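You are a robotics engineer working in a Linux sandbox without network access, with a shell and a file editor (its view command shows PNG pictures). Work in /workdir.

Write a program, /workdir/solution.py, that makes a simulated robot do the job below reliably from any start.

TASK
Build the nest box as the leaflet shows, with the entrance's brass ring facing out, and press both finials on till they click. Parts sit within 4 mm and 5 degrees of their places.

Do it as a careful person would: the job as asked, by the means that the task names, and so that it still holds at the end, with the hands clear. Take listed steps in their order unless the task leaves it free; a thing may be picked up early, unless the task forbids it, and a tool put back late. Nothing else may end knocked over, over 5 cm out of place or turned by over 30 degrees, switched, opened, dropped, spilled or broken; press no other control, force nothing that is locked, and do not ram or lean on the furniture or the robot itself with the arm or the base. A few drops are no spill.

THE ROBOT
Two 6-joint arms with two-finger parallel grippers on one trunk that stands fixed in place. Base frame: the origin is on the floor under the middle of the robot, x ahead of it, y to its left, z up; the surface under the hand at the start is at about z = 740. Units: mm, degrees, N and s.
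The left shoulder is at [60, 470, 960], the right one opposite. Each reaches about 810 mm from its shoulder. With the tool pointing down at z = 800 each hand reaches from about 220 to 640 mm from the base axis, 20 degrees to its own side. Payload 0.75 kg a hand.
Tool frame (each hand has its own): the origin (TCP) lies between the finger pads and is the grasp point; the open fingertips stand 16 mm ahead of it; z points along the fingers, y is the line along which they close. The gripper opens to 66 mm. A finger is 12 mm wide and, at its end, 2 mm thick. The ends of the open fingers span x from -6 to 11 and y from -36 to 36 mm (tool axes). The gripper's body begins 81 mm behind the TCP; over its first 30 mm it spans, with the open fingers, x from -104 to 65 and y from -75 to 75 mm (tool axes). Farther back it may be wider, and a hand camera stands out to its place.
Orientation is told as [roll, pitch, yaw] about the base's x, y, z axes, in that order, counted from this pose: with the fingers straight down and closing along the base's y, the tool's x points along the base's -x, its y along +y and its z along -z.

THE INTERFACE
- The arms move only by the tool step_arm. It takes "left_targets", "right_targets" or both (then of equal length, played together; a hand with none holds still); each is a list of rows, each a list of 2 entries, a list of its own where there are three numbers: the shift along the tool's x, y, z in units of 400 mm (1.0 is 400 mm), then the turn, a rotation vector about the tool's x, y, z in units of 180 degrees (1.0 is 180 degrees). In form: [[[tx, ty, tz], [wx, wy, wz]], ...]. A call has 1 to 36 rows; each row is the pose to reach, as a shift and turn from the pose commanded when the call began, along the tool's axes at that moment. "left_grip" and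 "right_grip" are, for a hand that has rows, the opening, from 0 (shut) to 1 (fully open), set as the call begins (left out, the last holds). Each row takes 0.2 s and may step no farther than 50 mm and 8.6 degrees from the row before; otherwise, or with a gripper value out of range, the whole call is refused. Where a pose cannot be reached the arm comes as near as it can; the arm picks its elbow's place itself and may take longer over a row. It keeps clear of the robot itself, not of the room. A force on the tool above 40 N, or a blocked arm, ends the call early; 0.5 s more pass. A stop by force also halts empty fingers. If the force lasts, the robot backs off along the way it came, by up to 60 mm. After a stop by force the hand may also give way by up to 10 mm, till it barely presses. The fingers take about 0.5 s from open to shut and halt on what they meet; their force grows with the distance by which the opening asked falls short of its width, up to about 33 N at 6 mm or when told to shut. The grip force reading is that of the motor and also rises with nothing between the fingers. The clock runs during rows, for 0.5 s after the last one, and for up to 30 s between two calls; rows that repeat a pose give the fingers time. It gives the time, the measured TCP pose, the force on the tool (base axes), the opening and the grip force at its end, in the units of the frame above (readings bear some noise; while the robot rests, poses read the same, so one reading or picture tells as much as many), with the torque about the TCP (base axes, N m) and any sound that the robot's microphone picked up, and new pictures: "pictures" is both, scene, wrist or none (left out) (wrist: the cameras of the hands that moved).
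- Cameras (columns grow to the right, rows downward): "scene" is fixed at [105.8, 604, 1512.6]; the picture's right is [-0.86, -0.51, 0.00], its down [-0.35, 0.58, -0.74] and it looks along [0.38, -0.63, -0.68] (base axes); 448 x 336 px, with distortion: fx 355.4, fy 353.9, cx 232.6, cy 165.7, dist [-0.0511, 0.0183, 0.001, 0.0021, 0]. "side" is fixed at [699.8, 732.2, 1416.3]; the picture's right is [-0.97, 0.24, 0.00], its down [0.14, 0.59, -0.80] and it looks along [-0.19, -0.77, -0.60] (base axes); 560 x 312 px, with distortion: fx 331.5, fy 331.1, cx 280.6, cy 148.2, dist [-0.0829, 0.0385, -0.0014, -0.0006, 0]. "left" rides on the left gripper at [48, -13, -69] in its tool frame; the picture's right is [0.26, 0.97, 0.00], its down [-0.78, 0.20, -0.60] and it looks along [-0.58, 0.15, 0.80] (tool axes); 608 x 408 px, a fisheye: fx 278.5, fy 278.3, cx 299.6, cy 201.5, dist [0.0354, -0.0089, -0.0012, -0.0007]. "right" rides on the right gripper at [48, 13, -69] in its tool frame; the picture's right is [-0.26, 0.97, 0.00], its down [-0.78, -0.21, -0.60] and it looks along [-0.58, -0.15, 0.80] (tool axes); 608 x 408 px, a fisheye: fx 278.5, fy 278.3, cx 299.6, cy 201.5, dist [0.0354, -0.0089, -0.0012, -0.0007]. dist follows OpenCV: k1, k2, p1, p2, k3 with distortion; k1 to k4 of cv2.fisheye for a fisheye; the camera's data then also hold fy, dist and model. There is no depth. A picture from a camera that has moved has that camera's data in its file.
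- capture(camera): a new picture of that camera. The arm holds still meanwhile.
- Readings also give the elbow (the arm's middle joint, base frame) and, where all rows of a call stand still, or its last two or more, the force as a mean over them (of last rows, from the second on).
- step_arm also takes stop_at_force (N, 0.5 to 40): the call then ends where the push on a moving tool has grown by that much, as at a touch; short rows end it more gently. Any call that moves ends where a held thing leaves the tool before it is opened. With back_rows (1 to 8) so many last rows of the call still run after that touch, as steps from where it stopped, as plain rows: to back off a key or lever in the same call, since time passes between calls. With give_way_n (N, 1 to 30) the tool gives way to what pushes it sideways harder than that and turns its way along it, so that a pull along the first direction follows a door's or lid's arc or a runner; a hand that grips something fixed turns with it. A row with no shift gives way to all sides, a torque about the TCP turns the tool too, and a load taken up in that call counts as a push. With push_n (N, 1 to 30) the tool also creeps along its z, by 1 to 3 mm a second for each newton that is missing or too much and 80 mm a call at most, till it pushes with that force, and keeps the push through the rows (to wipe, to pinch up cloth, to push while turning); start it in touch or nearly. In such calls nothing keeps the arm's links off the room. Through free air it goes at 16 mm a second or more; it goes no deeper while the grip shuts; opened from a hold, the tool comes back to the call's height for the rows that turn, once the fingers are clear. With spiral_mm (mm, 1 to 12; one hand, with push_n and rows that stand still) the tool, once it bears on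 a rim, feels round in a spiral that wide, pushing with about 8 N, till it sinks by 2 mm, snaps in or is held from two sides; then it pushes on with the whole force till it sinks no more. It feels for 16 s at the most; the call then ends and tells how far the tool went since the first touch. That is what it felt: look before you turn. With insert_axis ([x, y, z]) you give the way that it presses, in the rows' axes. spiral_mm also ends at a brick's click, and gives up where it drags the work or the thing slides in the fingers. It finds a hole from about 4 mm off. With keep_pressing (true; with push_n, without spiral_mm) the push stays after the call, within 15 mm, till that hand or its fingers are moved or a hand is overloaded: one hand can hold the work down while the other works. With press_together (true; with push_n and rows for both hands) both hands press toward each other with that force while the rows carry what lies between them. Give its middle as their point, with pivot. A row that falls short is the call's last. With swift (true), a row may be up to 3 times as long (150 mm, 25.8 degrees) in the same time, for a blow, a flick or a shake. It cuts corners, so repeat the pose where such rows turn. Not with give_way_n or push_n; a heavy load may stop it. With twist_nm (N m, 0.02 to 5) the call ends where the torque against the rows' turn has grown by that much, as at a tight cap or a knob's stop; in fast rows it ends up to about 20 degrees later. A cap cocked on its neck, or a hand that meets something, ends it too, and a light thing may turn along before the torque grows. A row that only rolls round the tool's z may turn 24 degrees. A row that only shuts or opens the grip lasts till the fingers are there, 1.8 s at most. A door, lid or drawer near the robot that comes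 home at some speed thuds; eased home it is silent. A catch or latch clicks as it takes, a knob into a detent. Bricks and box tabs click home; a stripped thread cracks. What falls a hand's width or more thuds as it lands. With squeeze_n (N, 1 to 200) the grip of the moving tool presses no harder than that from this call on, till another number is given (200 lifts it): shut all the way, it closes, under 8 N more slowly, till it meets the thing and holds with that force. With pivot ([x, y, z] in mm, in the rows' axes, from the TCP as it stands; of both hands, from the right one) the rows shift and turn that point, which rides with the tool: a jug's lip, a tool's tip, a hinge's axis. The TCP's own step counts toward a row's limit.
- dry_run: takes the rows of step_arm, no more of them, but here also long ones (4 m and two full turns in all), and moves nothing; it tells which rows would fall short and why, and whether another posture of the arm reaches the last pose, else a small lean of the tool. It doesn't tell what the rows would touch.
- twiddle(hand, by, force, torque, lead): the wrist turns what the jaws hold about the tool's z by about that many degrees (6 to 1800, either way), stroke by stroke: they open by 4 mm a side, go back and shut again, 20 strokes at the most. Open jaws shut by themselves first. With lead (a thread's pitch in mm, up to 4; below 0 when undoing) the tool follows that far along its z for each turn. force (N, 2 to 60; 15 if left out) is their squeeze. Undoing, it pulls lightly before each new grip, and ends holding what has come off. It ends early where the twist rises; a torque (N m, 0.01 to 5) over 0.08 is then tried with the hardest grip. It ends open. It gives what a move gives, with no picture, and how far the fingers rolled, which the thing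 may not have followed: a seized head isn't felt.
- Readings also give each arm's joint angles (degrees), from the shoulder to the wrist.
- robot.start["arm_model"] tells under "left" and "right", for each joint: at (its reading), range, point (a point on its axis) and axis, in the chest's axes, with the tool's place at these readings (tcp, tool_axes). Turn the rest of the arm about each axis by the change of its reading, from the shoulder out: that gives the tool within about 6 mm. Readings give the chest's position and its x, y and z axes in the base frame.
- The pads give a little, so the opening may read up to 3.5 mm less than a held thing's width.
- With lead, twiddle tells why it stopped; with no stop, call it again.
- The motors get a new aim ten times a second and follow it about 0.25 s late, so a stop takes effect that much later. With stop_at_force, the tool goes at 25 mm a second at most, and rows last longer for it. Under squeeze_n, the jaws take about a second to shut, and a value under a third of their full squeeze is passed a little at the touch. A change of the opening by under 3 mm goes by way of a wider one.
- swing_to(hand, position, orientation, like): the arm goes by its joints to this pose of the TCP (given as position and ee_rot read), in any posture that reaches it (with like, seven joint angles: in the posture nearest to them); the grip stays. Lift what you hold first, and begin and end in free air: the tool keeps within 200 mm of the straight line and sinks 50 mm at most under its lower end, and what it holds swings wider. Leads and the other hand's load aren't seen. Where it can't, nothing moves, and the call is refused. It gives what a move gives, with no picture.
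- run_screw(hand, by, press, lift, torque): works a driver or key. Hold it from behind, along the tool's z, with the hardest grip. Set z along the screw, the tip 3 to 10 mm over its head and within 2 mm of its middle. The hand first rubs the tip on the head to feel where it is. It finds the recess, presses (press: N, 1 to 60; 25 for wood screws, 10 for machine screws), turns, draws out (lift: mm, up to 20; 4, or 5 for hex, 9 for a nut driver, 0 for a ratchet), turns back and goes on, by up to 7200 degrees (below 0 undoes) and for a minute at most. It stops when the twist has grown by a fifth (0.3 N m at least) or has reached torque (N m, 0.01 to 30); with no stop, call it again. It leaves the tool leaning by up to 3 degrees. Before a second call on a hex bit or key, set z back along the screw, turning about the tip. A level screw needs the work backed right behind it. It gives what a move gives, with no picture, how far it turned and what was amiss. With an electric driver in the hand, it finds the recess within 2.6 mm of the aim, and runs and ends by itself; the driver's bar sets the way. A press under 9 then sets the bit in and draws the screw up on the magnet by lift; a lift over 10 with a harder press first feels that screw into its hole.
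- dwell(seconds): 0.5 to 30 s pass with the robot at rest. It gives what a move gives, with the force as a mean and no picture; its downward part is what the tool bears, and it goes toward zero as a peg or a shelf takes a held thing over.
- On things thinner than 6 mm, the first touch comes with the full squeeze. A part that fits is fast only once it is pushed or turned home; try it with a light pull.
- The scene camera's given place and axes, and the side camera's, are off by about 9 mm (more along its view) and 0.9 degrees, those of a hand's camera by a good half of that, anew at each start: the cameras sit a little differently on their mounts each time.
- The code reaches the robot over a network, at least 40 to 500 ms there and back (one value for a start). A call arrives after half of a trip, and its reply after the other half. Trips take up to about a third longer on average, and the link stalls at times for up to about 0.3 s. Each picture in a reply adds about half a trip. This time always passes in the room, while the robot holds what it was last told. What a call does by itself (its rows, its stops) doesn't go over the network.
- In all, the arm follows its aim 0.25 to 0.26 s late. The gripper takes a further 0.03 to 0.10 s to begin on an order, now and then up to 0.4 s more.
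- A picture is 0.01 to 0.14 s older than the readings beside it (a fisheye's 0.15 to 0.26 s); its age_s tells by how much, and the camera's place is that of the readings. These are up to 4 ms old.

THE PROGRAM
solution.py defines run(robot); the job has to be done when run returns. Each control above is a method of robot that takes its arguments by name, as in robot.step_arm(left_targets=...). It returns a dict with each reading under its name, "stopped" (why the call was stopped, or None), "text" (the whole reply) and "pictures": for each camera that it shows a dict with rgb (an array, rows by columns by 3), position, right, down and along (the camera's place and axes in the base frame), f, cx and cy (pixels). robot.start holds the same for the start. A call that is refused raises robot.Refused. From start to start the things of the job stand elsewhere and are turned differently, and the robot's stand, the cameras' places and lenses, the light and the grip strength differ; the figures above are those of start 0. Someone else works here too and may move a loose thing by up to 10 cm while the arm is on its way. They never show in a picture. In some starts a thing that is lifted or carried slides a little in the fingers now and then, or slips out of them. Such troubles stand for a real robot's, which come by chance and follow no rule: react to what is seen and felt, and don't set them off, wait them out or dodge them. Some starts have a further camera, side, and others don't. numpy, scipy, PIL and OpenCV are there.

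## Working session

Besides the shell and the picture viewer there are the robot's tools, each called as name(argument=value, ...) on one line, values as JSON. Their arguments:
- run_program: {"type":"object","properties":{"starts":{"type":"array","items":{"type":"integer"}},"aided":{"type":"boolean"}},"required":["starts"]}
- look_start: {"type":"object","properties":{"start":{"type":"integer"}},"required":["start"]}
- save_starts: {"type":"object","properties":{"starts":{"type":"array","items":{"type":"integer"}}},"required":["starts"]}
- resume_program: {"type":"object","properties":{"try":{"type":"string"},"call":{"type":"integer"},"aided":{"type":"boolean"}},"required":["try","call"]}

Start 0 reads:
time: 0.0
left_position: [280.7, 74.4, 1071.7]
left_ee_rot: [0.5, 0.3, 0.0]
left_force: [-1.6, 1.0, -0.2]
left_wrist_torque: [0.06, -0.01, 0.0]
left_gripper_width: 66.2
left_finger_force: 0.0
left_joint angles: [60.8, 20.2, 0.0, 60.1, 0.1, 100.3, 60.8]
left_elbow: [134.9, 328.4, 1219.6]
right_position: [303.1, -183.2, 1079.3]
right_ee_rot: [-0.6, 0.4, 0.1]
right_force: [0.1, 0.1, 0.3]
right_wrist_torque: [-0.04, 0.01, 0.01]
right_gripper_width: 66.0
right_finger_force: 0.1
right_joint angles: [49.7, 3.9, 0.0, 81.6, 0.0, 95.3, 49.6]
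right_elbow: [109.9, -411.5, 1254.9]
chest position: [-0.2, -0.1, 959.9]
chest axes: [[1.0, 0.0, 0.0], [0.0, 1.0, 0.0], [0.0, 0.0, 1.0]]
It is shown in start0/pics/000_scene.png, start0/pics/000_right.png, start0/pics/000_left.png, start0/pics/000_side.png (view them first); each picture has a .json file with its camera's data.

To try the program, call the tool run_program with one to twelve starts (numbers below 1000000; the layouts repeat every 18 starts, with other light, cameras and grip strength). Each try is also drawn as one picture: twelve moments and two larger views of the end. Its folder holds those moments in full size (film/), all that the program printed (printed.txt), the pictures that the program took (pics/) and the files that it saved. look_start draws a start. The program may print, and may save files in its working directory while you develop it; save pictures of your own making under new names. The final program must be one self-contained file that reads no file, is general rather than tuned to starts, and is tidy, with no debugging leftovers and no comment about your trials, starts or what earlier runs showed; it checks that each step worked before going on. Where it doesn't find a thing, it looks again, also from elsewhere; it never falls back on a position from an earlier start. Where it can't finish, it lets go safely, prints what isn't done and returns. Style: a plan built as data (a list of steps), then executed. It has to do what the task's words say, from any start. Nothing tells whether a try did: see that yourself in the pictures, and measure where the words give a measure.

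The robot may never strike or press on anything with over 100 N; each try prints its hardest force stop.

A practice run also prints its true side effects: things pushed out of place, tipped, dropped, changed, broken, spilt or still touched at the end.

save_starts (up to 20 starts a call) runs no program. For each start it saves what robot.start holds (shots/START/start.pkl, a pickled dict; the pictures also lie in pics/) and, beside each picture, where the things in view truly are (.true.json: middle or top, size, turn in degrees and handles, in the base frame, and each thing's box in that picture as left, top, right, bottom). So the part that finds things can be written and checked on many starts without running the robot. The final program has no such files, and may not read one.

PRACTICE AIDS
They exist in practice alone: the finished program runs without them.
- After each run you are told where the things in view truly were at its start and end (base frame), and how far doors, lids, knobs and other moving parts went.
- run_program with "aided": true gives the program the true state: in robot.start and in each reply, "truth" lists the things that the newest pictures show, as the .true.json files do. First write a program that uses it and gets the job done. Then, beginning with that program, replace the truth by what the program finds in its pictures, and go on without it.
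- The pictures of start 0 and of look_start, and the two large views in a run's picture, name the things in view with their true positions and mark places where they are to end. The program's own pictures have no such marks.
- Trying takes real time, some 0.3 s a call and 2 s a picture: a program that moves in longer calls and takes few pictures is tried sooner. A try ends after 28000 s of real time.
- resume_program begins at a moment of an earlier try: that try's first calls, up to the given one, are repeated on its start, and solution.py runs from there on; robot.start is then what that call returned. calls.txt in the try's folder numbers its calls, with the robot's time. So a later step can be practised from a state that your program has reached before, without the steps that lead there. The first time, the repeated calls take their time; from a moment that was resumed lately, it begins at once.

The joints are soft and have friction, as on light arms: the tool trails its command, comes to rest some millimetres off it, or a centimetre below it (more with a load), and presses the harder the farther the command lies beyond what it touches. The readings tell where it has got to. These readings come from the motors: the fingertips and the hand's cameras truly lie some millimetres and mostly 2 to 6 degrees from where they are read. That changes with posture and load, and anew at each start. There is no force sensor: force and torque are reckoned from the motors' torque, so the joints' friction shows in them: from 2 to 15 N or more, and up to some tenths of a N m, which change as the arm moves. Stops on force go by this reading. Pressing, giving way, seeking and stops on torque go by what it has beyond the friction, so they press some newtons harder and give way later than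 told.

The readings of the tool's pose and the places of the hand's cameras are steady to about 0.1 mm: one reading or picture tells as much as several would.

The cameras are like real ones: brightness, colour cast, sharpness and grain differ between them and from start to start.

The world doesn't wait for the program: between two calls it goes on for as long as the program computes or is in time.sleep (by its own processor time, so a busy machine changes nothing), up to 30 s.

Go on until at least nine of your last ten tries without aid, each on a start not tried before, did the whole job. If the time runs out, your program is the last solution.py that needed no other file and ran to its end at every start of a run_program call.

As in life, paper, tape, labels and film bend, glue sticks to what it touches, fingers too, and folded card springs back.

```bash
cd /workdir; ls -laR . | head -50; for f in start0/pics/*.json; do echo $f; cat $f; echo; done; nproc; free -g; python3 -V; pip list 2>/dev/null
```

```text
.:
total 16
drwxr-xr-x  4 agent agent 4096 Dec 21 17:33 .
drwxr-xr-x 22 root  root  4096 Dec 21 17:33 ..
drwxr-xr-x  2 agent agent 4096 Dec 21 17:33 pics
drwxr-xr-x  3 agent agent 4096 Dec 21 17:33 start0

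./pics:
total 8
drwxr-xr-x 2 agent agent 4096 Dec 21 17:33 .
drwxr-xr-x 4 agent agent 4096 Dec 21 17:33 ..

./start0:
total 12
drwxr-xr-x 3 agent agent 4096 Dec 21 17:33 .
drwxr-xr-x 4 agent agent 4096 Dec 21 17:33 ..
drwxr-xr-x 2 agent agent 4096 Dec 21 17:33 pics

./start0/pics:
total 1108
drwxr-xr-x 2 agent agent   4096 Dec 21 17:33 .
drwxr-xr-x 3 agent agent   4096 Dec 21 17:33 ..
-rw-r--r-- 1 agent agent    273 Jan  1  1970 000_left.json
-rw-r--r-- 1 agent agent 310473 Jan  1  1970 000_left.png
-rw-r--r-- 1 agent agent    277 Jan  1  1970 000_right.json
-rw-r--r-- 1 agent agent 327531 Jan  1  1970 000_right.png
-rw-r--r-- 1 agent agent    272 Jan  1  1970 000_scene.json
-rw-r--r-- 1 agent agent 219371 Jan  1  1970 000_scene.png
-rw-r--r-- 1 agent agent    274 Jan  1  1970 000_side.json
-rw-r--r-- 1 agent agent 249728 Jan  1  1970 000_side.png
start0/pics/000_left.json
{"position": [233.0, 61.3, 1141.7], "right": [-0.2552, 0.9668, 0.0103], "down": [0.7791, 0.1993, 0.5944], "along": [0.5725, 0.1598, -0.8042], "f": 278.5, "cx": 299.6, "cy": 201.5, "fy": 278.3, "dist": [0.0354, -0.0089, -0.0012, -0.0007], "model": "fisheye", "age_s": 0.175}
start0/pics/000_right.json
{"position": [256.2, -170.4, 1148.5], "right": [0.2544, 0.9671, -0.0119], "down": [0.7802, -0.1978, 0.5935], "along": [0.5715, -0.1602, -0.8047], "f": 278.5, "cx": 299.6, "cy": 201.5, "fy": 278.3, "dist": [0.0354, -0.0089, -0.0012, -0.0007], "model": "fisheye", "age_s": 0.178}
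start0/pics/000_scene.json
{"position": [105.8, 604.0, 1512.6], "right": [-0.8579, -0.5138, 0.0], "down": [-0.3481, 0.5812, -0.7356], "along": [0.378, -0.631, -0.6775], "f": 355.4, "cx": 232.6, "cy": 165.7, "fy": 353.9, "dist": [-0.0511, 0.0183, 0.001, 0.0021, 0], "model": "radial", "age_s": 0.027}
start0/pics/000_side.json
{"position": [699.8, 732.2, 1416.3], "right": [-0.9709, 0.2396, 0.0], "down": [0.1449, 0.587, -0.7965], "along": [-0.1908, -0.7733, -0.6046], "f": 331.5, "cx": 280.6, "cy": 148.2, "fy": 331.1, "dist": [-0.0829, 0.0385, -0.0014, -0.0006, 0], "model": "radial", "age_s": 0.03}
2
               total        used        free      shared  buff/cache   available
Mem:               3           0           3           0           0           3
Swap:              0           0           0
Python 3.13.15
```

View /workdir/start0/pics/000_scene.png

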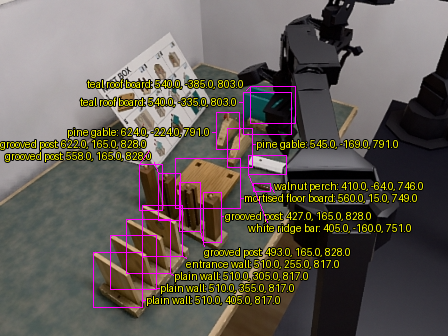

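View /workdir/start0/pics/000_right.png

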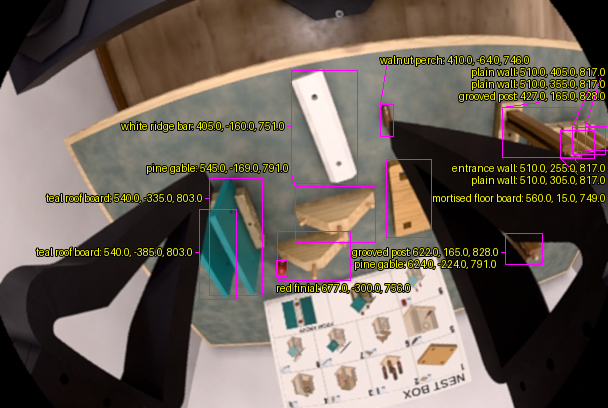

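View /workdir/start0/pics/000_left.png

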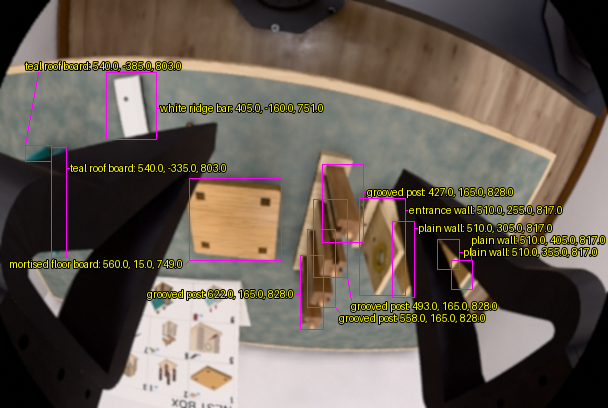

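View /workdir/start0/pics/000_side.png

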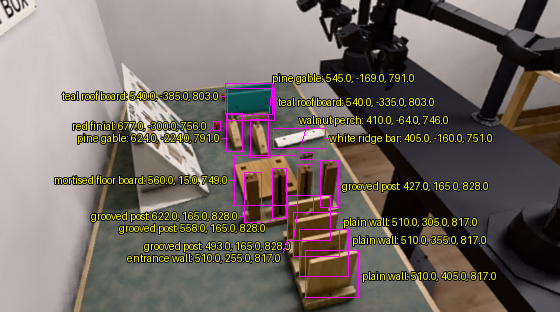

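save_starts(starts=[0,1,2,3,4,5,6,7,8,9,10,11,12,13,14,15,16,17])

```text
shots/0: start.pkl, pics/000_scene.true.json, pics/000_right.true.json, pics/000_left.true.json, pics/000_side.true.json
shots/1: start.pkl, pics/000_scene.true.json, pics/000_right.true.json, pics/000_left.true.json, pics/000_side.true.json
shots/2: start.pkl, pics/000_scene.true.json, pics/000_right.true.json, pics/000_left.true.json, pics/000_side.true.json
shots/3: start.pkl, pics/000_scene.true.json, pics/000_right.true.json, pics/000_left.true.json, pics/000_side.true.json
shots/4: start.pkl, pics/000_scene.true.json, pics/000_right.true.json, pics/000_left.true.json, pics/000_side.true.json
shots/5: start.pkl, pics/000_scene.true.json, pics/000_right.true.json, pics/000_left.true.json, pics/000_side.true.json
shots/6: start.pkl, pics/000_scene.true.json, pics/000_right.true.json, pics/000_left.true.json, pics/000_side.true.json
shots/7: start.pkl, pics/000_scene.true.json, pics/000_right.true.json, pics/000_left.true.json, pics/000_side.true.json
shots/8: start.pkl, pics/000_scene.true.json, pics/000_right.true.json, pics/000_left.true.json, pics/000_side.true.json
shots/9: start.pkl, pics/000_scene.true.json, pics/000_right.true.json, pics/000_left.true.json, pics/000_side.true.json
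shots/10: start.pkl, pics/000_scene.true.json, pics/000_right.true.json, pics/000_left.true.json, pics/000_side.true.json
shots/11: start.pkl, pics/000_scene.true.json, pics/000_right.true.json, pics/000_left.true.json, pics/000_side.true.json
shots/12: start.pkl, pics/000_scene.true.json, pics/000_right.true.json, pics/000_left.true.json, pics/000_side.true.json
shots/13: start.pkl, pics/000_scene.true.json, pics/000_right.true.json, pics/000_left.true.json, pics/000_side.true.json
shots/14: start.pkl, pics/000_scene.true.json, pics/000_right.true.json, pics/000_left.true.json, pics/000_side.true.json
shots/15: start.pkl, pics/000_scene.true.json, pics/000_right.true.json, pics/000_left.true.json, pics/000_side.true.json
shots/16: start.pkl, pics/000_scene.true.json, pics/000_right.true.json, pics/000_left.true.json, pics/000_side.true.json
shots/17: start.pkl, pics/000_scene.true.json, pics/000_right.true.json, pics/000_left.true.json, pics/000_side.true.json
```

```bash
cd /workdir; ls -R shots | head -40; ls pics | head; python3 -c "
import numpy, scipy, cv2, PIL; print(numpy.__version__, scipy.__version__, cv2.__version__, PIL.__version__)"; which gcc g++ cc; python3 -c "import matplotlib"; python3 -c "import torch"; python3 -c "import numba"
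```

```text
shots:
0
1
10
11
12
13
14
15
16
17
2
3
4
5
6
7
8
9

shots/0:
pics
start.pkl

shots/0/pics:
000_left.json
000_left.png
000_left.true.json
000_right.json
000_right.png
000_right.true.json
000_scene.json
000_scene.png
000_scene.true.json
000_side.json
000_side.png
000_side.true.json

shots/1:
pics
2.3.5 1.16.1 4.12.0 12.3.0which: no gcc in (/usr/local/sbin:/usr/local/bin:/usr/sbin:/usr/bin:/sbin:/bin)
which: no g++ in (/usr/local/sbin:/usr/local/bin:/usr/sbin:/usr/bin:/sbin:/bin)
which: no cc in (/usr/local/sbin:/usr/local/bin:/usr/sbin:/usr/bin:/sbin:/bin)
Traceback (most recent call last):
  File "<string>", line 1, in <module>
    import matplotlib
ModuleNotFoundError: No module named 'matplotlib'
Traceback (most recent call last):
  File "<string>", line 1, in <module>
    import torch
ModuleNotFoundError: No module named 'torch'
Traceback (most recent call last):
  File "<string>", line 1, in <module>
    import numba
ModuleNotFoundError: No module named 'numba'
```

```bash
cd /workdir; cat shots/0/pics/000_side.true.json; echo; python3 -c "
import pickle
s=pickle.load(open('shots/0/start.pkl','rb'))
for k,v in s.items():
    if k=='pictures':
        for c,p in v.items(): print(c,{a:(b if a!='rgb' else b.shape) for a,b in p.items()})
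    else: print(k,':',v)
"
```

```text
{"time_s": 0.0, "things": [{"name": "mortised floor board", "centre": [560.0, 15.0, 749.0], "size": [160.0, 160.0, 18.0], "yaw": -86.0, "tilt": 0, "foot_top_z": [740.0, 758.0], "box": [234, 155, 297, 205]}, {"name": "grooved post", "centre": [427.0, 165.0, 828.0], "size": [28.0, 28.0, 168.0], "yaw": -90.0, "tilt": 0, "foot_top_z": [744.0, 912.0], "box": [320, 160, 338, 207]}, {"name": "grooved post", "centre": [493.0, 165.0, 828.0], "size": [28.0, 28.0, 168.0], "yaw": 90.0, "tilt": 0, "foot_top_z": [744.0, 912.0], "box": [297, 164, 313, 212]}, {"name": "grooved post", "centre": [558.0, 165.0, 828.0], "size": [28.0, 28.0, 168.0], "yaw": 0.0, "tilt": 0, "foot_top_z": [744.0, 912.0], "box": [272, 168, 286, 218]}, {"name": "grooved post", "centre": [622.0, 165.0, 828.0], "size": [28.0, 28.0, 168.0], "yaw": -90.0, "tilt": 0, "foot_top_z": [744.0, 912.0], "box": [244, 172, 261, 222]}, {"name": "entrance wall", "centre": [510.0, 255.0, 817.0], "size": [95.0, 8.0, 139.0], "yaw": 0.0, "tilt": 0, "foot_top_z": [748.0, 887.0], "box": [287, 195, 330, 240]}, {"name": "plain wall", "centre": [510.0, 305.0, 817.0], "size": [95.0, 8.0, 139.0], "yaw": 0.0, "tilt": 0, "foot_top_z": [748.0, 887.0], "box": [293, 212, 339, 256]}, {"name": "plain wall", "centre": [510.0, 355.0, 817.0], "size": [95.0, 8.0, 139.0], "yaw": 0.0, "tilt": 0, "foot_top_z": [748.0, 887.0], "box": [299, 229, 348, 276]}, {"name": "plain wall", "centre": [510.0, 405.0, 817.0], "size": [95.0, 8.0, 139.0], "yaw": 0.0, "tilt": 0, "foot_top_z": [748.0, 887.0], "box": [305, 250, 358, 297]}, {"name": "walnut perch", "centre": [410.0, -64.0, 746.0], "size": [14.0, 14.0, 50.0], "yaw": -82.0, "tilt": 90, "foot_top_z": [737.0, 756.0], "box": [299, 152, 313, 159]}, {"name": "pine gable", "centre":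 [545.0, -169.0, 791.0], "size": [140.0, 24.0, 103.0], "yaw": -86.0, "tilt": 0, "foot_top_z": [740.0, 843.0], "box": [250, 119, 268, 157]}, {"name": "pine gable", "centre": [624.0, -224.0, 791.0], "size": [140.0, 24.0, 103.0], "yaw": -83.0, "tilt": 0, "foot_top_z": [740.0, 843.0], "box": [226, 113, 242, 151]}, {"name": "teal roof board", "centre": [540.0, -335.0, 803.0], "size": [110.0, 176.0, 10.0], "yaw": -3.0, "tilt": 90, "foot_top_z": [748.0, 858.0], "box": [227, 88, 274, 120]}, {"name": "teal roof board", "centre": [540.0, -385.0, 803.0], "size": [110.0, 176.0, 10.0], "yaw": -3.0, "tilt": 90, "foot_top_z": [748.0, 858.0], "box": [225, 83, 272, 114]}, {"name": "white ridge bar", "centre": [405.0, -160.0, 751.0], "size": [176.0, 46.0, 22.0], "yaw": -171.0, "tilt": 0, "foot_top_z": [740.0, 762.0], "box": [273, 128, 325, 148]}, {"name": "red finial", "centre": [677.0, -300.0, 756.0], "size": [24.0, 23.0, 33.0], "yaw": -51.0, "tilt": 0, "foot_top_z": [740.0, 773.0], "box": [213, 121, 220, 130]}]}
stopped : None
text : time: 0.0
left_position: [280.7, 74.4, 1071.7]
left_ee_rot: [0.5, 0.3, 0.0]
left_force: [-1.6, 1.0, -0.2]
left_wrist_torque: [0.06, -0.01, 0.0]
left_gripper_width: 66.2
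left_finger_force: 0.0
left_joint angles: [60.8, 20.2, 0.0, 60.1, 0.1, 100.3, 60.8]
left_elbow: [134.9, 328.4, 1219.6]
right_position: [303.1, -183.2, 1079.3]
right_ee_rot: [-0.6, 0.4, 0.1]
right_force: [0.1, 0.1, 0.3]
right_wrist_torque: [-0.04, 0.01, 0.01]
right_gripper_width: 66.0
right_finger_force: 0.1
right_joint angles: [49.7, 3.9, 0.0, 81.6, 0.0, 95.3, 49.6]
right_elbow: [109.9, -411.5, 1254.9]
chest position: [-0.2, -0.1, 959.9]
chest axes: [[1.0, 0.0, 0.0], [0.0, 1.0, 0.0], [0.0, 0.0, 1.0]]
time : 0.0
left_position : [280.7, 74.4, 1071.7]
left_ee_rot : [0.5, 0.3, 0.0]
left_force : [-1.6, 1.0, -0.2]
left_wrist_torque : [0.06, -0.01, 0.0]
left_gripper_width : 66.2
left_finger_force : 0.0
left_joint angles : [60.8, 20.2, 0.0, 60.1, 0.1, 100.3, 60.8]
left_elbow : [134.9, 328.4, 1219.6]
right_position : [303.1, -183.2, 1079.3]
right_ee_rot : [-0.6, 0.4, 0.1]
right_force : [0.1, 0.1, 0.3]
right_wrist_torque : [-0.04, 0.01, 0.01]
right_gripper_width : 66.0
right_finger_force : 0.1
right_joint angles : [49.7, 3.9, 0.0, 81.6, 0.0, 95.3, 49.6]
right_elbow : [109.9, -411.5, 1254.9]
chest position : [-0.2, -0.1, 959.9]
chest axes : [[1.0, 0.0, 0.0], [0.0, 1.0, 0.0], [0.0, 0.0, 1.0]]
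scene {'position': array([ 105.8,  604. , 1512.6]), 'right': array([-0.8579, -0.5138,  0.    ]), 'down': array([-0.3481,  0.5812, -0.7356]), 'along': array([ 0.378 , -0.631 , -0.6775]), 'f': 355.4, 'cx': 232.6, 'cy': 165.7, 'fy': 353.9, 'dist': array([-0.0511,  0.0183,  0.001 ,  0.0021,  0.    ]), 'model': 'radial', 'age_s': 0.027, 'rgb': (336, 448, 3)}
right {'position': array([ 256.2, -170.4, 1148.5]), 'right': array([ 0.2544,  0.9671, -0.0119]), 'down': array([ 0.7802, -0.1978,  0.5935]), 'along': array([ 0.5715, -0.1602, -0.8047]), 'f': 278.5, 'cx': 299.6, 'cy': 201.5, 'fy': 278.3, 'dist': array([ 0.0354, -0.0089, -0.0012, -0.0007]), 'model': 'fisheye', 'age_s': 0.178, 'rgb': (408, 608, 3)}
left {'position': array([ 233. ,   61.3, 1141.7]), 'right': array([-0.2552,  0.9668,  0.0103]), 'down': array([0.7791, 0.1993, 0.5944]), 'along': array([ 0.5725,  0.1598, -0.8042]), 'f': 278.5, 'cx': 299.6, 'cy': 201.5, 'fy': 278.3, 'dist': array([ 0.0354, -0.0089, -0.0012, -0.0007]), 'model': 'fisheye', 'age_s': 0.175, 'rgb': (408, 608, 3)}
side {'position': array([ 699.8,  732.2, 1416.3]), 'right': array([-0.9709,  0.2396,  0.    ]), 'down': array([ 0.1449,  0.587 , -0.7965]), 'along': array([-0.1908, -0.7733, -0.6046]), 'f': 331.5, 'cx': 280.6, 'cy': 148.2, 'fy': 331.1, 'dist': array([-0.0829,  0.0385, -0.0014, -0.0006,  0.    ]), 'model': 'radial', 'age_s': 0.03, 'rgb': (312, 560, 3)}
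arm_model : {'left': {'at': [60.83, 20.2, 0.0, 60.12, 0.06, 100.33, 60.75], 'range': [[-175.0, 175.0], [-104.0, 70.0], [0.0, 0.0], [2.0, 178.0], [-175.0, 175.0], [-105.0, 126.0], [-175.0, 175.0]], 'point': [[60.0, 470.0, -48.0], [60.0, 470.0, 0.0], [60.0, 470.0, 0.0], [137.7, 330.7, 261.0], [233.8, 158.6, 294.6], [281.9, 72.5, 311.4], [281.2, 73.5, 206.7]], 'axis': [[0.0, 0.0, -1.0], [0.8732, 0.4874, 0.0], [0.0, 0.0, 0.0], [0.8732, 0.4874, 0.0], [-0.4804, 0.8608, -0.1682], [0.8733, 0.4872, -0.001], [0.0064, -0.0094, 0.9999]], 'slides': [False, False, False, False, False, False, False], 'tcp': [280.7, 74.4, 111.7], 'tool_axes': [[-1.0, 0.0007, 0.0056], [0.0008, 1.0, 0.0094], [-0.0056, 0.0094, -0.9999]]}, 'right': {'at': [49.72, 3.85, 0.0, 81.6, -0.02, 95.29, 49.57], 'range': [[-175.0, 175.0], [-104.0, 70.0], [0.0, 0.0], [2.0, 178.0], [-175.0, 175.0], [-105.0, 126.0], [-175.0, 175.0]], 'point': [[60.0, -470.0, -48.1], [60.0, -470.0, 0.0], [60.0, -470.0, 0.0], [111.4, -409.3, 295.3], [240.3, -257.2, 311.2], [304.8, -181.1, 319.1], [303.9, -182.2, 214.4]], 'axis': [[0.0, 0.0, 1.0], [-0.7629, 0.6465, 0.0], [0.0, 0.0, 0.0], [-0.7629, 0.6465, 0.0], [0.6444, 0.7605, 0.0794], [-0.7629, 0.6465, -0.0004], [-0.008, -0.01, -0.9999]], 'slides': [False, False, False, False, False, False, False], 'tcp': [303.2, -183.2, 119.4], 'tool_axes': [[-1.0, -0.0018, 0.0072], [-0.0019, 0.9999, -0.01], [-0.0072, -0.01, -0.9999]]}}
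```

```bash
cd /workdir; mkdir -p v; python3 -c "
from PIL import Image
for c in ['scene','side','left','right']:
    im=Image.open(f'shots/0/pics/000_{c}.png'); im.resize((im.width*3,im.height*3),Image.LANCZOS).save(f'v/{c}.png')
"
```

```text
(no output)
```

View /workdir/v/right.png

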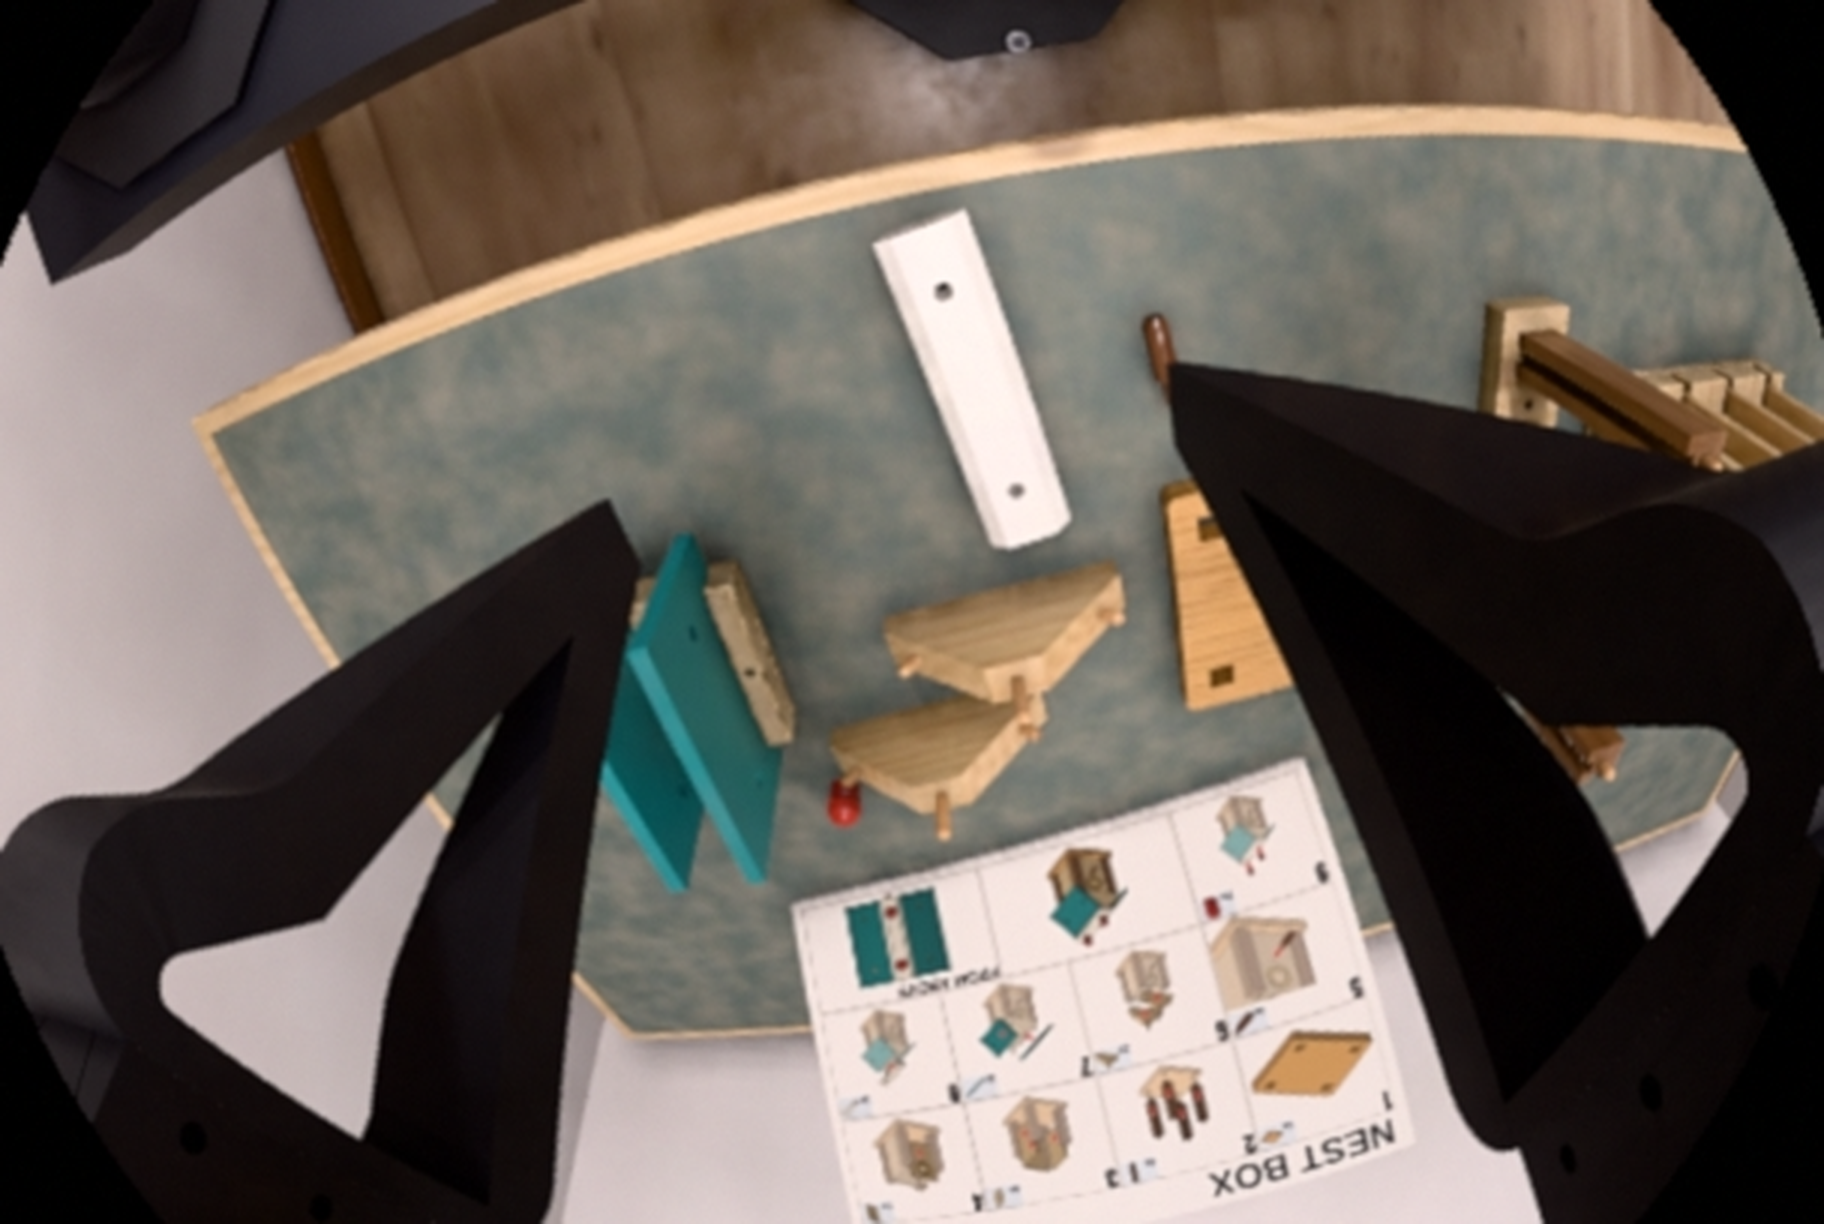

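View /workdir/v/left.png

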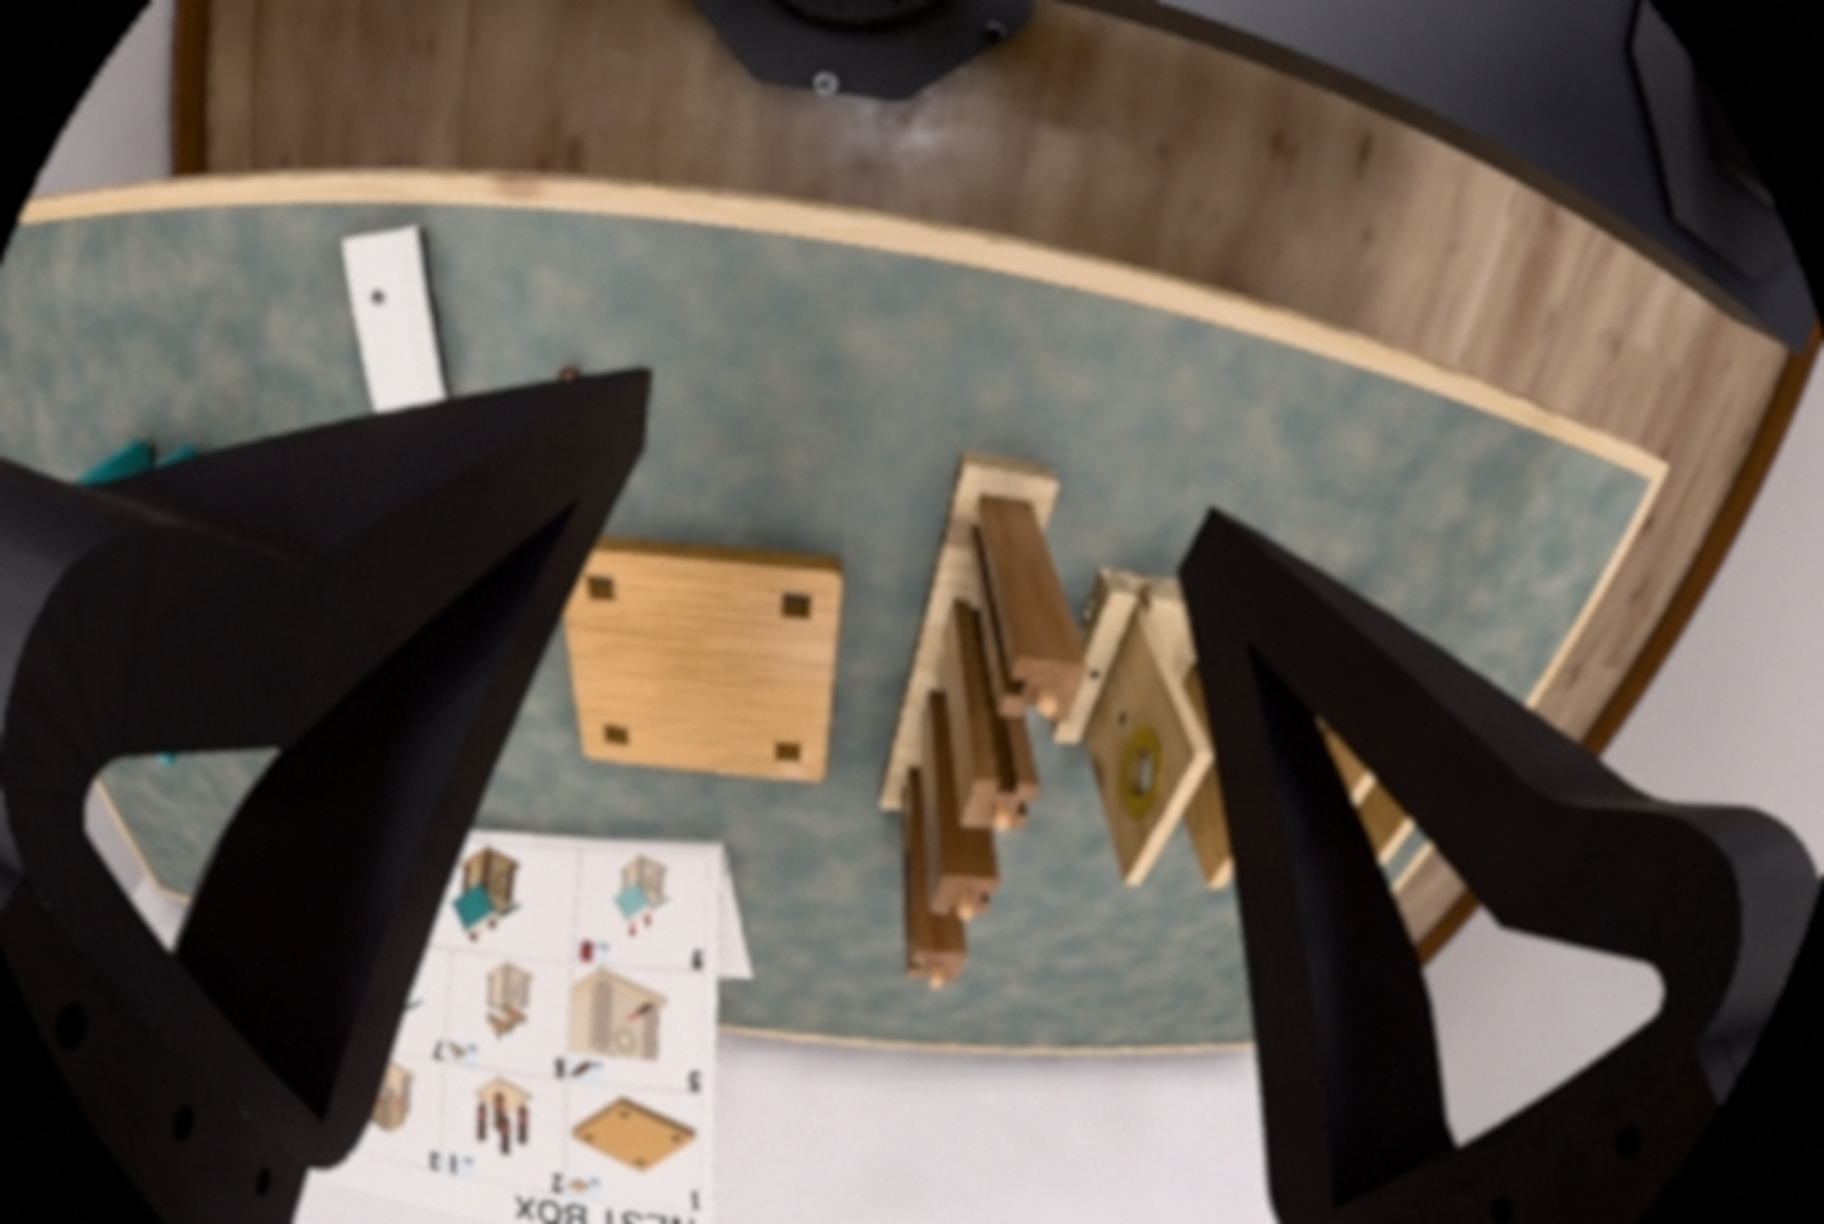

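View /workdir/v/scene.png

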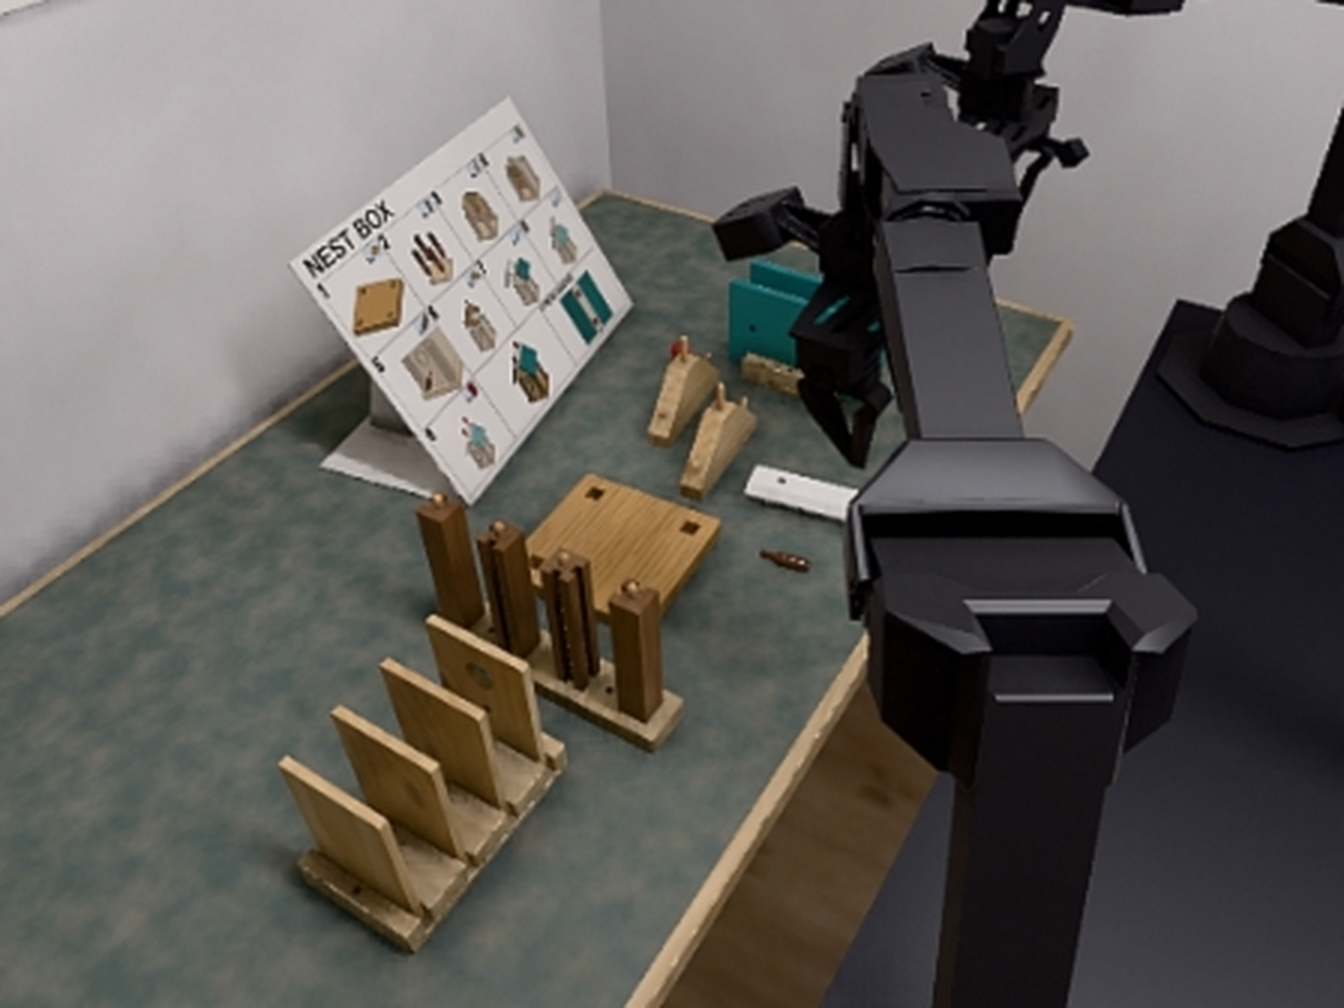

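View /workdir/v/side.png

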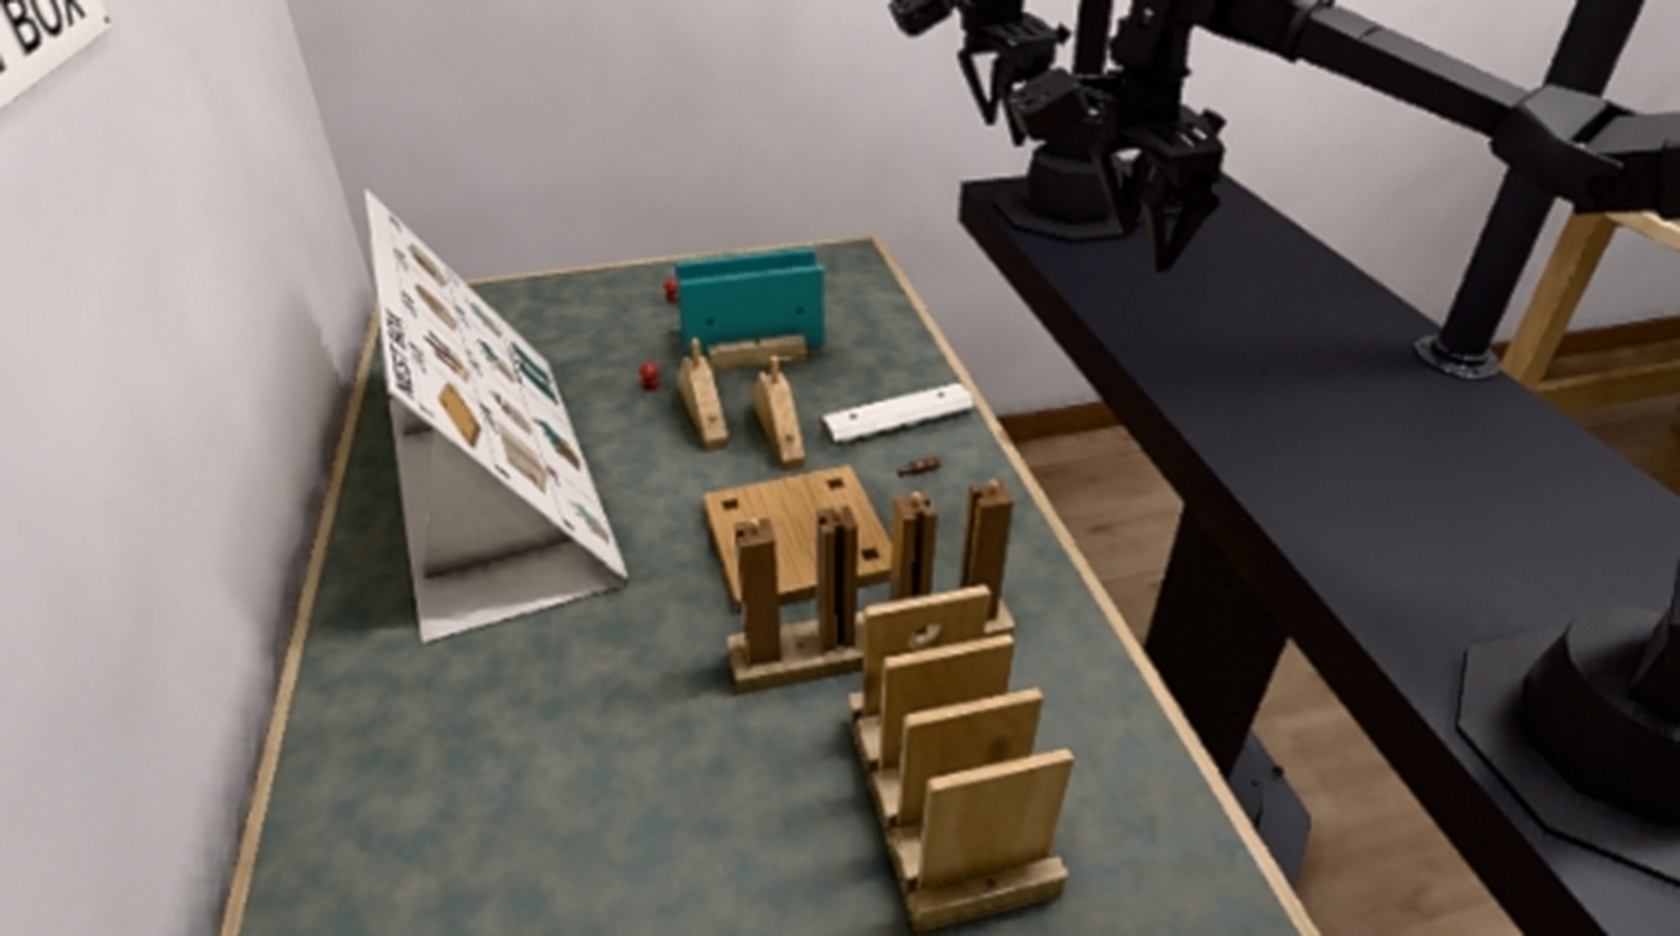

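```bash
cd /workdir; python3 -c "
import json,glob
for s in range(18):
    seen={}
    for f in glob.glob(f'shots/{s}/pics/*.true.json'):
        for t in json.load(open(f))['things']:
            seen[(t['name'],tuple(t['centre']))]=t
    print('==',s,[f.split('_')[-1][:-10] for f in glob.glob(f'shots/{s}/pics/*.true.json')])
    for k in sorted(seen):
        t=seen[k]; print('  ',t['name'][:14].ljust(14),[int(x) for x in t['centre']],int(t['yaw']),t['tilt'], t['size'] if s<3 else '', {a:b for a,b in t.items() if a not in ('name','centre','size','yaw','tilt','foot_top_z','box')} or '')
" > layouts.txt; head -130 layouts.txt
```

```text
== 0 ['side', 'scene', 'right', 'left']
   entrance wall  [510, 255, 817] 0 0 [95.0, 8.0, 139.0] 
   grooved post   [427, 165, 828] -90 0 [28.0, 28.0, 168.0] 
   grooved post   [493, 165, 828] 90 0 [28.0, 28.0, 168.0] 
   grooved post   [558, 165, 828] 0 0 [28.0, 28.0, 168.0] 
   grooved post   [622, 165, 828] -90 0 [28.0, 28.0, 168.0] 
   mortised floor [560, 15, 749] -86 0 [160.0, 160.0, 18.0] 
   pine gable     [545, -169, 791] -86 0 [140.0, 24.0, 103.0] 
   pine gable     [624, -224, 791] -83 0 [140.0, 24.0, 103.0] 
   plain wall     [510, 305, 817] 0 0 [95.0, 8.0, 139.0] 
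   plain wall     [510, 355, 817] 0 0 [95.0, 8.0, 139.0] 
   plain wall     [510, 405, 817] 0 0 [95.0, 8.0, 139.0] 
   red finial     [677, -300, 756] -51 0 [24.0, 23.0, 33.0] 
   teal roof boar [540, -385, 803] -3 90 [110.0, 176.0, 10.0] 
   teal roof boar [540, -335, 803] -3 90 [110.0, 176.0, 10.0] 
   walnut perch   [410, -64, 746] -82 90 [14.0, 14.0, 50.0] 
   white ridge ba [405, -160, 751] -171 0 [176.0, 46.0, 22.0] 
== 1 ['side', 'scene', 'right', 'left']
   entrance wall  [410, 355, 817] 0 0 [95.0, 8.0, 139.0] 
   grooved post   [327, 265, 828] -90 0 [28.0, 28.0, 168.0] 
   grooved post   [393, 265, 828] 90 0 [28.0, 28.0, 168.0] 
   grooved post   [458, 265, 828] 0 0 [28.0, 28.0, 168.0] 
   grooved post   [522, 265, 828] -90 0 [28.0, 28.0, 168.0] 
   mortised floor [530, 131, 749] -89 0 [160.0, 160.0, 18.0] 
   pine gable     [471, -113, 791] -89 0 [140.0, 24.0, 103.0] 
   pine gable     [564, -104, 791] -66 0 [140.0, 24.0, 103.0] 
   plain wall     [410, 405, 817] 0 0 [95.0, 8.0, 139.0] 
   plain wall     [410, 455, 817] 0 0 [95.0, 8.0, 139.0] 
   plain wall     [410, 505, 817] 0 0 [95.0, 8.0, 139.0] 
   red finial     [290, 27, 756] 86 0 [24.0, 23.0, 33.0] 
   teal roof boar [440, -285, 803] -3 90 [110.0, 176.0, 10.0] 
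   teal roof boar [440, -235, 803] -3 90 [110.0, 176.0, 10.0] 
   walnut perch   [296, -31, 746] -122 90 [14.0, 14.0, 50.0] 
   white ridge ba [361, 106, 751] 98 0 [176.0, 46.0, 22.0] 
== 2 ['side', 'scene', 'right', 'left']
   entrance wall  [460, 305, 817] 0 0 [95.0, 8.0, 139.0] 
   grooved post   [377, 215, 828] -90 0 [28.0, 28.0, 168.0] 
   grooved post   [443, 215, 828] 90 0 [28.0, 28.0, 168.0] 
   grooved post   [508, 215, 828] 0 0 [28.0, 28.0, 168.0] 
   grooved post   [572, 215, 828] -90 0 [28.0, 28.0, 168.0] 
   mortised floor [558, 54, 749] -104 0 [160.0, 160.0, 18.0] 
   pine gable     [486, -157, 791] -83 0 [140.0, 24.0, 103.0] 
   pine gable     [541, -165, 791] -91 0 [140.0, 24.0, 103.0] 
   plain wall     [460, 355, 817] 0 0 [95.0, 8.0, 139.0] 
   plain wall     [460, 405, 817] 0 0 [95.0, 8.0, 139.0] 
   plain wall     [460, 455, 817] 0 0 [95.0, 8.0, 139.0] 
   red finial     [642, -120, 756] 50 0 [24.0, 23.0, 33.0] 
   teal roof boar [490, -335, 803] -3 90 [110.0, 176.0, 10.0] 
   teal roof boar [490, -285, 803] -3 90 [110.0, 176.0, 10.0] 
   walnut perch   [407, -40, 746] -83 90 [14.0, 14.0, 50.0] 
   white ridge ba [321, -171, 751] -99 0 [176.0, 46.0, 22.0] 
== 3 ['side', 'scene', 'right', 'left']
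   entrance wall  [460, 405, 817] 0 0  
   grooved post   [377, 315, 828] -90 0  
   grooved post   [443, 315, 828] 90 0  
   grooved post   [508, 315, 828] 0 0  
   grooved post   [572, 315, 828] -90 0  
   mortised floor [564, 160, 749] -7 0  
   pine gable     [447, -18, 791] -94 0  
   pine gable     [587, -74, 791] -115 0  
   plain wall     [460, 455, 817] 0 0  
   plain wall     [460, 505, 817] 0 0  
   plain wall     [460, 555, 817] 0 0  
   red finial     [399, 127, 756] 102 0  
   teal roof boar [490, -235, 803] -3 90  
   teal roof boar [490, -185, 803] -3 90  
   walnut perch   [338, 176, 746] -114 90  
   white ridge ba [359, -59, 751] -89 0  
== 4 ['side', 'scene', 'right', 'left']
   entrance wall  [560, 305, 817] 0 0  
   grooved post   [477, 215, 828] -90 0  
   grooved post   [543, 215, 828] 90 0  
   grooved post   [608, 215, 828] 0 0  
   grooved post   [672, 215, 828] -90 0  
   mortised floor [539, 56, 749] -173 0  
   pine gable     [564, -161, 791] -90 0  
   pine gable     [633, -164, 791] -96 0  
   plain wall     [560, 355, 817] 0 0  
   plain wall     [560, 405, 817] 0 0  
   plain wall     [560, 455, 817] 0 0  
   red finial     [462, -113, 756] -47 0  
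   teal roof boar [590, -335, 803] -3 90  
   teal roof boar [590, -285, 803] -3 90  
   walnut perch   [398, 77, 746] -92 90  
   white ridge ba [728, -436, 751] 13 0  
== 5 ['side', 'scene', 'right', 'left']
   entrance wall  [460, 355, 817] 0 0  
   grooved post   [377, 265, 828] -90 0  
   grooved post   [443, 265, 828] 90 0  
   grooved post   [508, 265, 828] 0 0  
   grooved post   [572, 265, 828] -90 0  
   mortised floor [517, 137, 749] -7 0  
   pine gable     [483, -72, 791] -68 0  
   pine gable     [590, -114, 791] -92 0  
   plain wall     [460, 405, 817] 0 0  
   plain wall     [460, 455, 817] 0 0  
   plain wall     [460, 505, 817] 0 0  
   red finial     [287, -64, 756] -150 0  
   teal roof boar [490, -285, 803] -3 90  
   teal roof boar [490, -235, 803] -3 90  
   walnut perch   [342, 142, 746] -121 90  
   white ridge ba [401, -89, 751] -94 0  
== 6 ['side', 'scene', 'right', 'left']
   entrance wall  [460, 305, 817] 0 0  
   grooved post   [377, 215, 828] -90 0  
   grooved post   [442, 215, 828] 90 0  
   grooved post   [507, 215, 828] 0 0  
   grooved post   [572, 215, 828] -90 0  
   mortised floor [485, 88, 749] 101 0  
   pine gable     [494, -158, 791] -102 0  
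   pine gable     [553, -139, 791] -86 0  
   plain wall     [460, 355, 817] 0 0  
   plain wall     [460, 405, 817] 0 0  
   plain wall     [460, 455, 817] 0 0  
   red finial     [557, -37, 756] -89 0  
   teal roof boar [490, -335, 803] -3 90  
   teal roof boar [490, -285, 803] -3 90  
   walnut perch   [286, 72, 746] -72 90  
   white ridge ba [403, -123, 751] 72 0  
== 7 ['side', 'scene', 'right', 'left']
   entrance wall  [460, 305, 817] 0 0  
   grooved post   [377, 215, 828] -90 0  
   grooved post   [443, 215, 828] 90 0  
   grooved post   [508, 215, 828] 0 0  
   grooved post   [572, 215, 828] -90 0  
   mortised floor [534, 71, 749] -100 0  
   pine gable     [391, -23, 791] -105 0  
   pine gable     [544, -152, 791] -116 0  
   plain wall     [460, 355, 817] 0 0  
   plain wall     [460, 405, 817] 0 0  
```

```bash
cd /workdir; python3 -c "
from PIL import Image
W=Image.new('RGB',(560*3,312*6))
for s in range(18):
    im=Image.open(f'shots/{s}/pics/000_side.png'); W.paste(im,((s%3)*560,(s//3)*312))
W.save('v/all_side.png')
W=Image.new('RGB',(448*4,336*5))
for s in range(18):
    im=Image.open(f'shots/{s}/pics/000_scene.png'); W.paste(im,((s%4)*448,(s//4)*336))
W.save('v/all_scene.png')
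"
```

```text
(no output)
```

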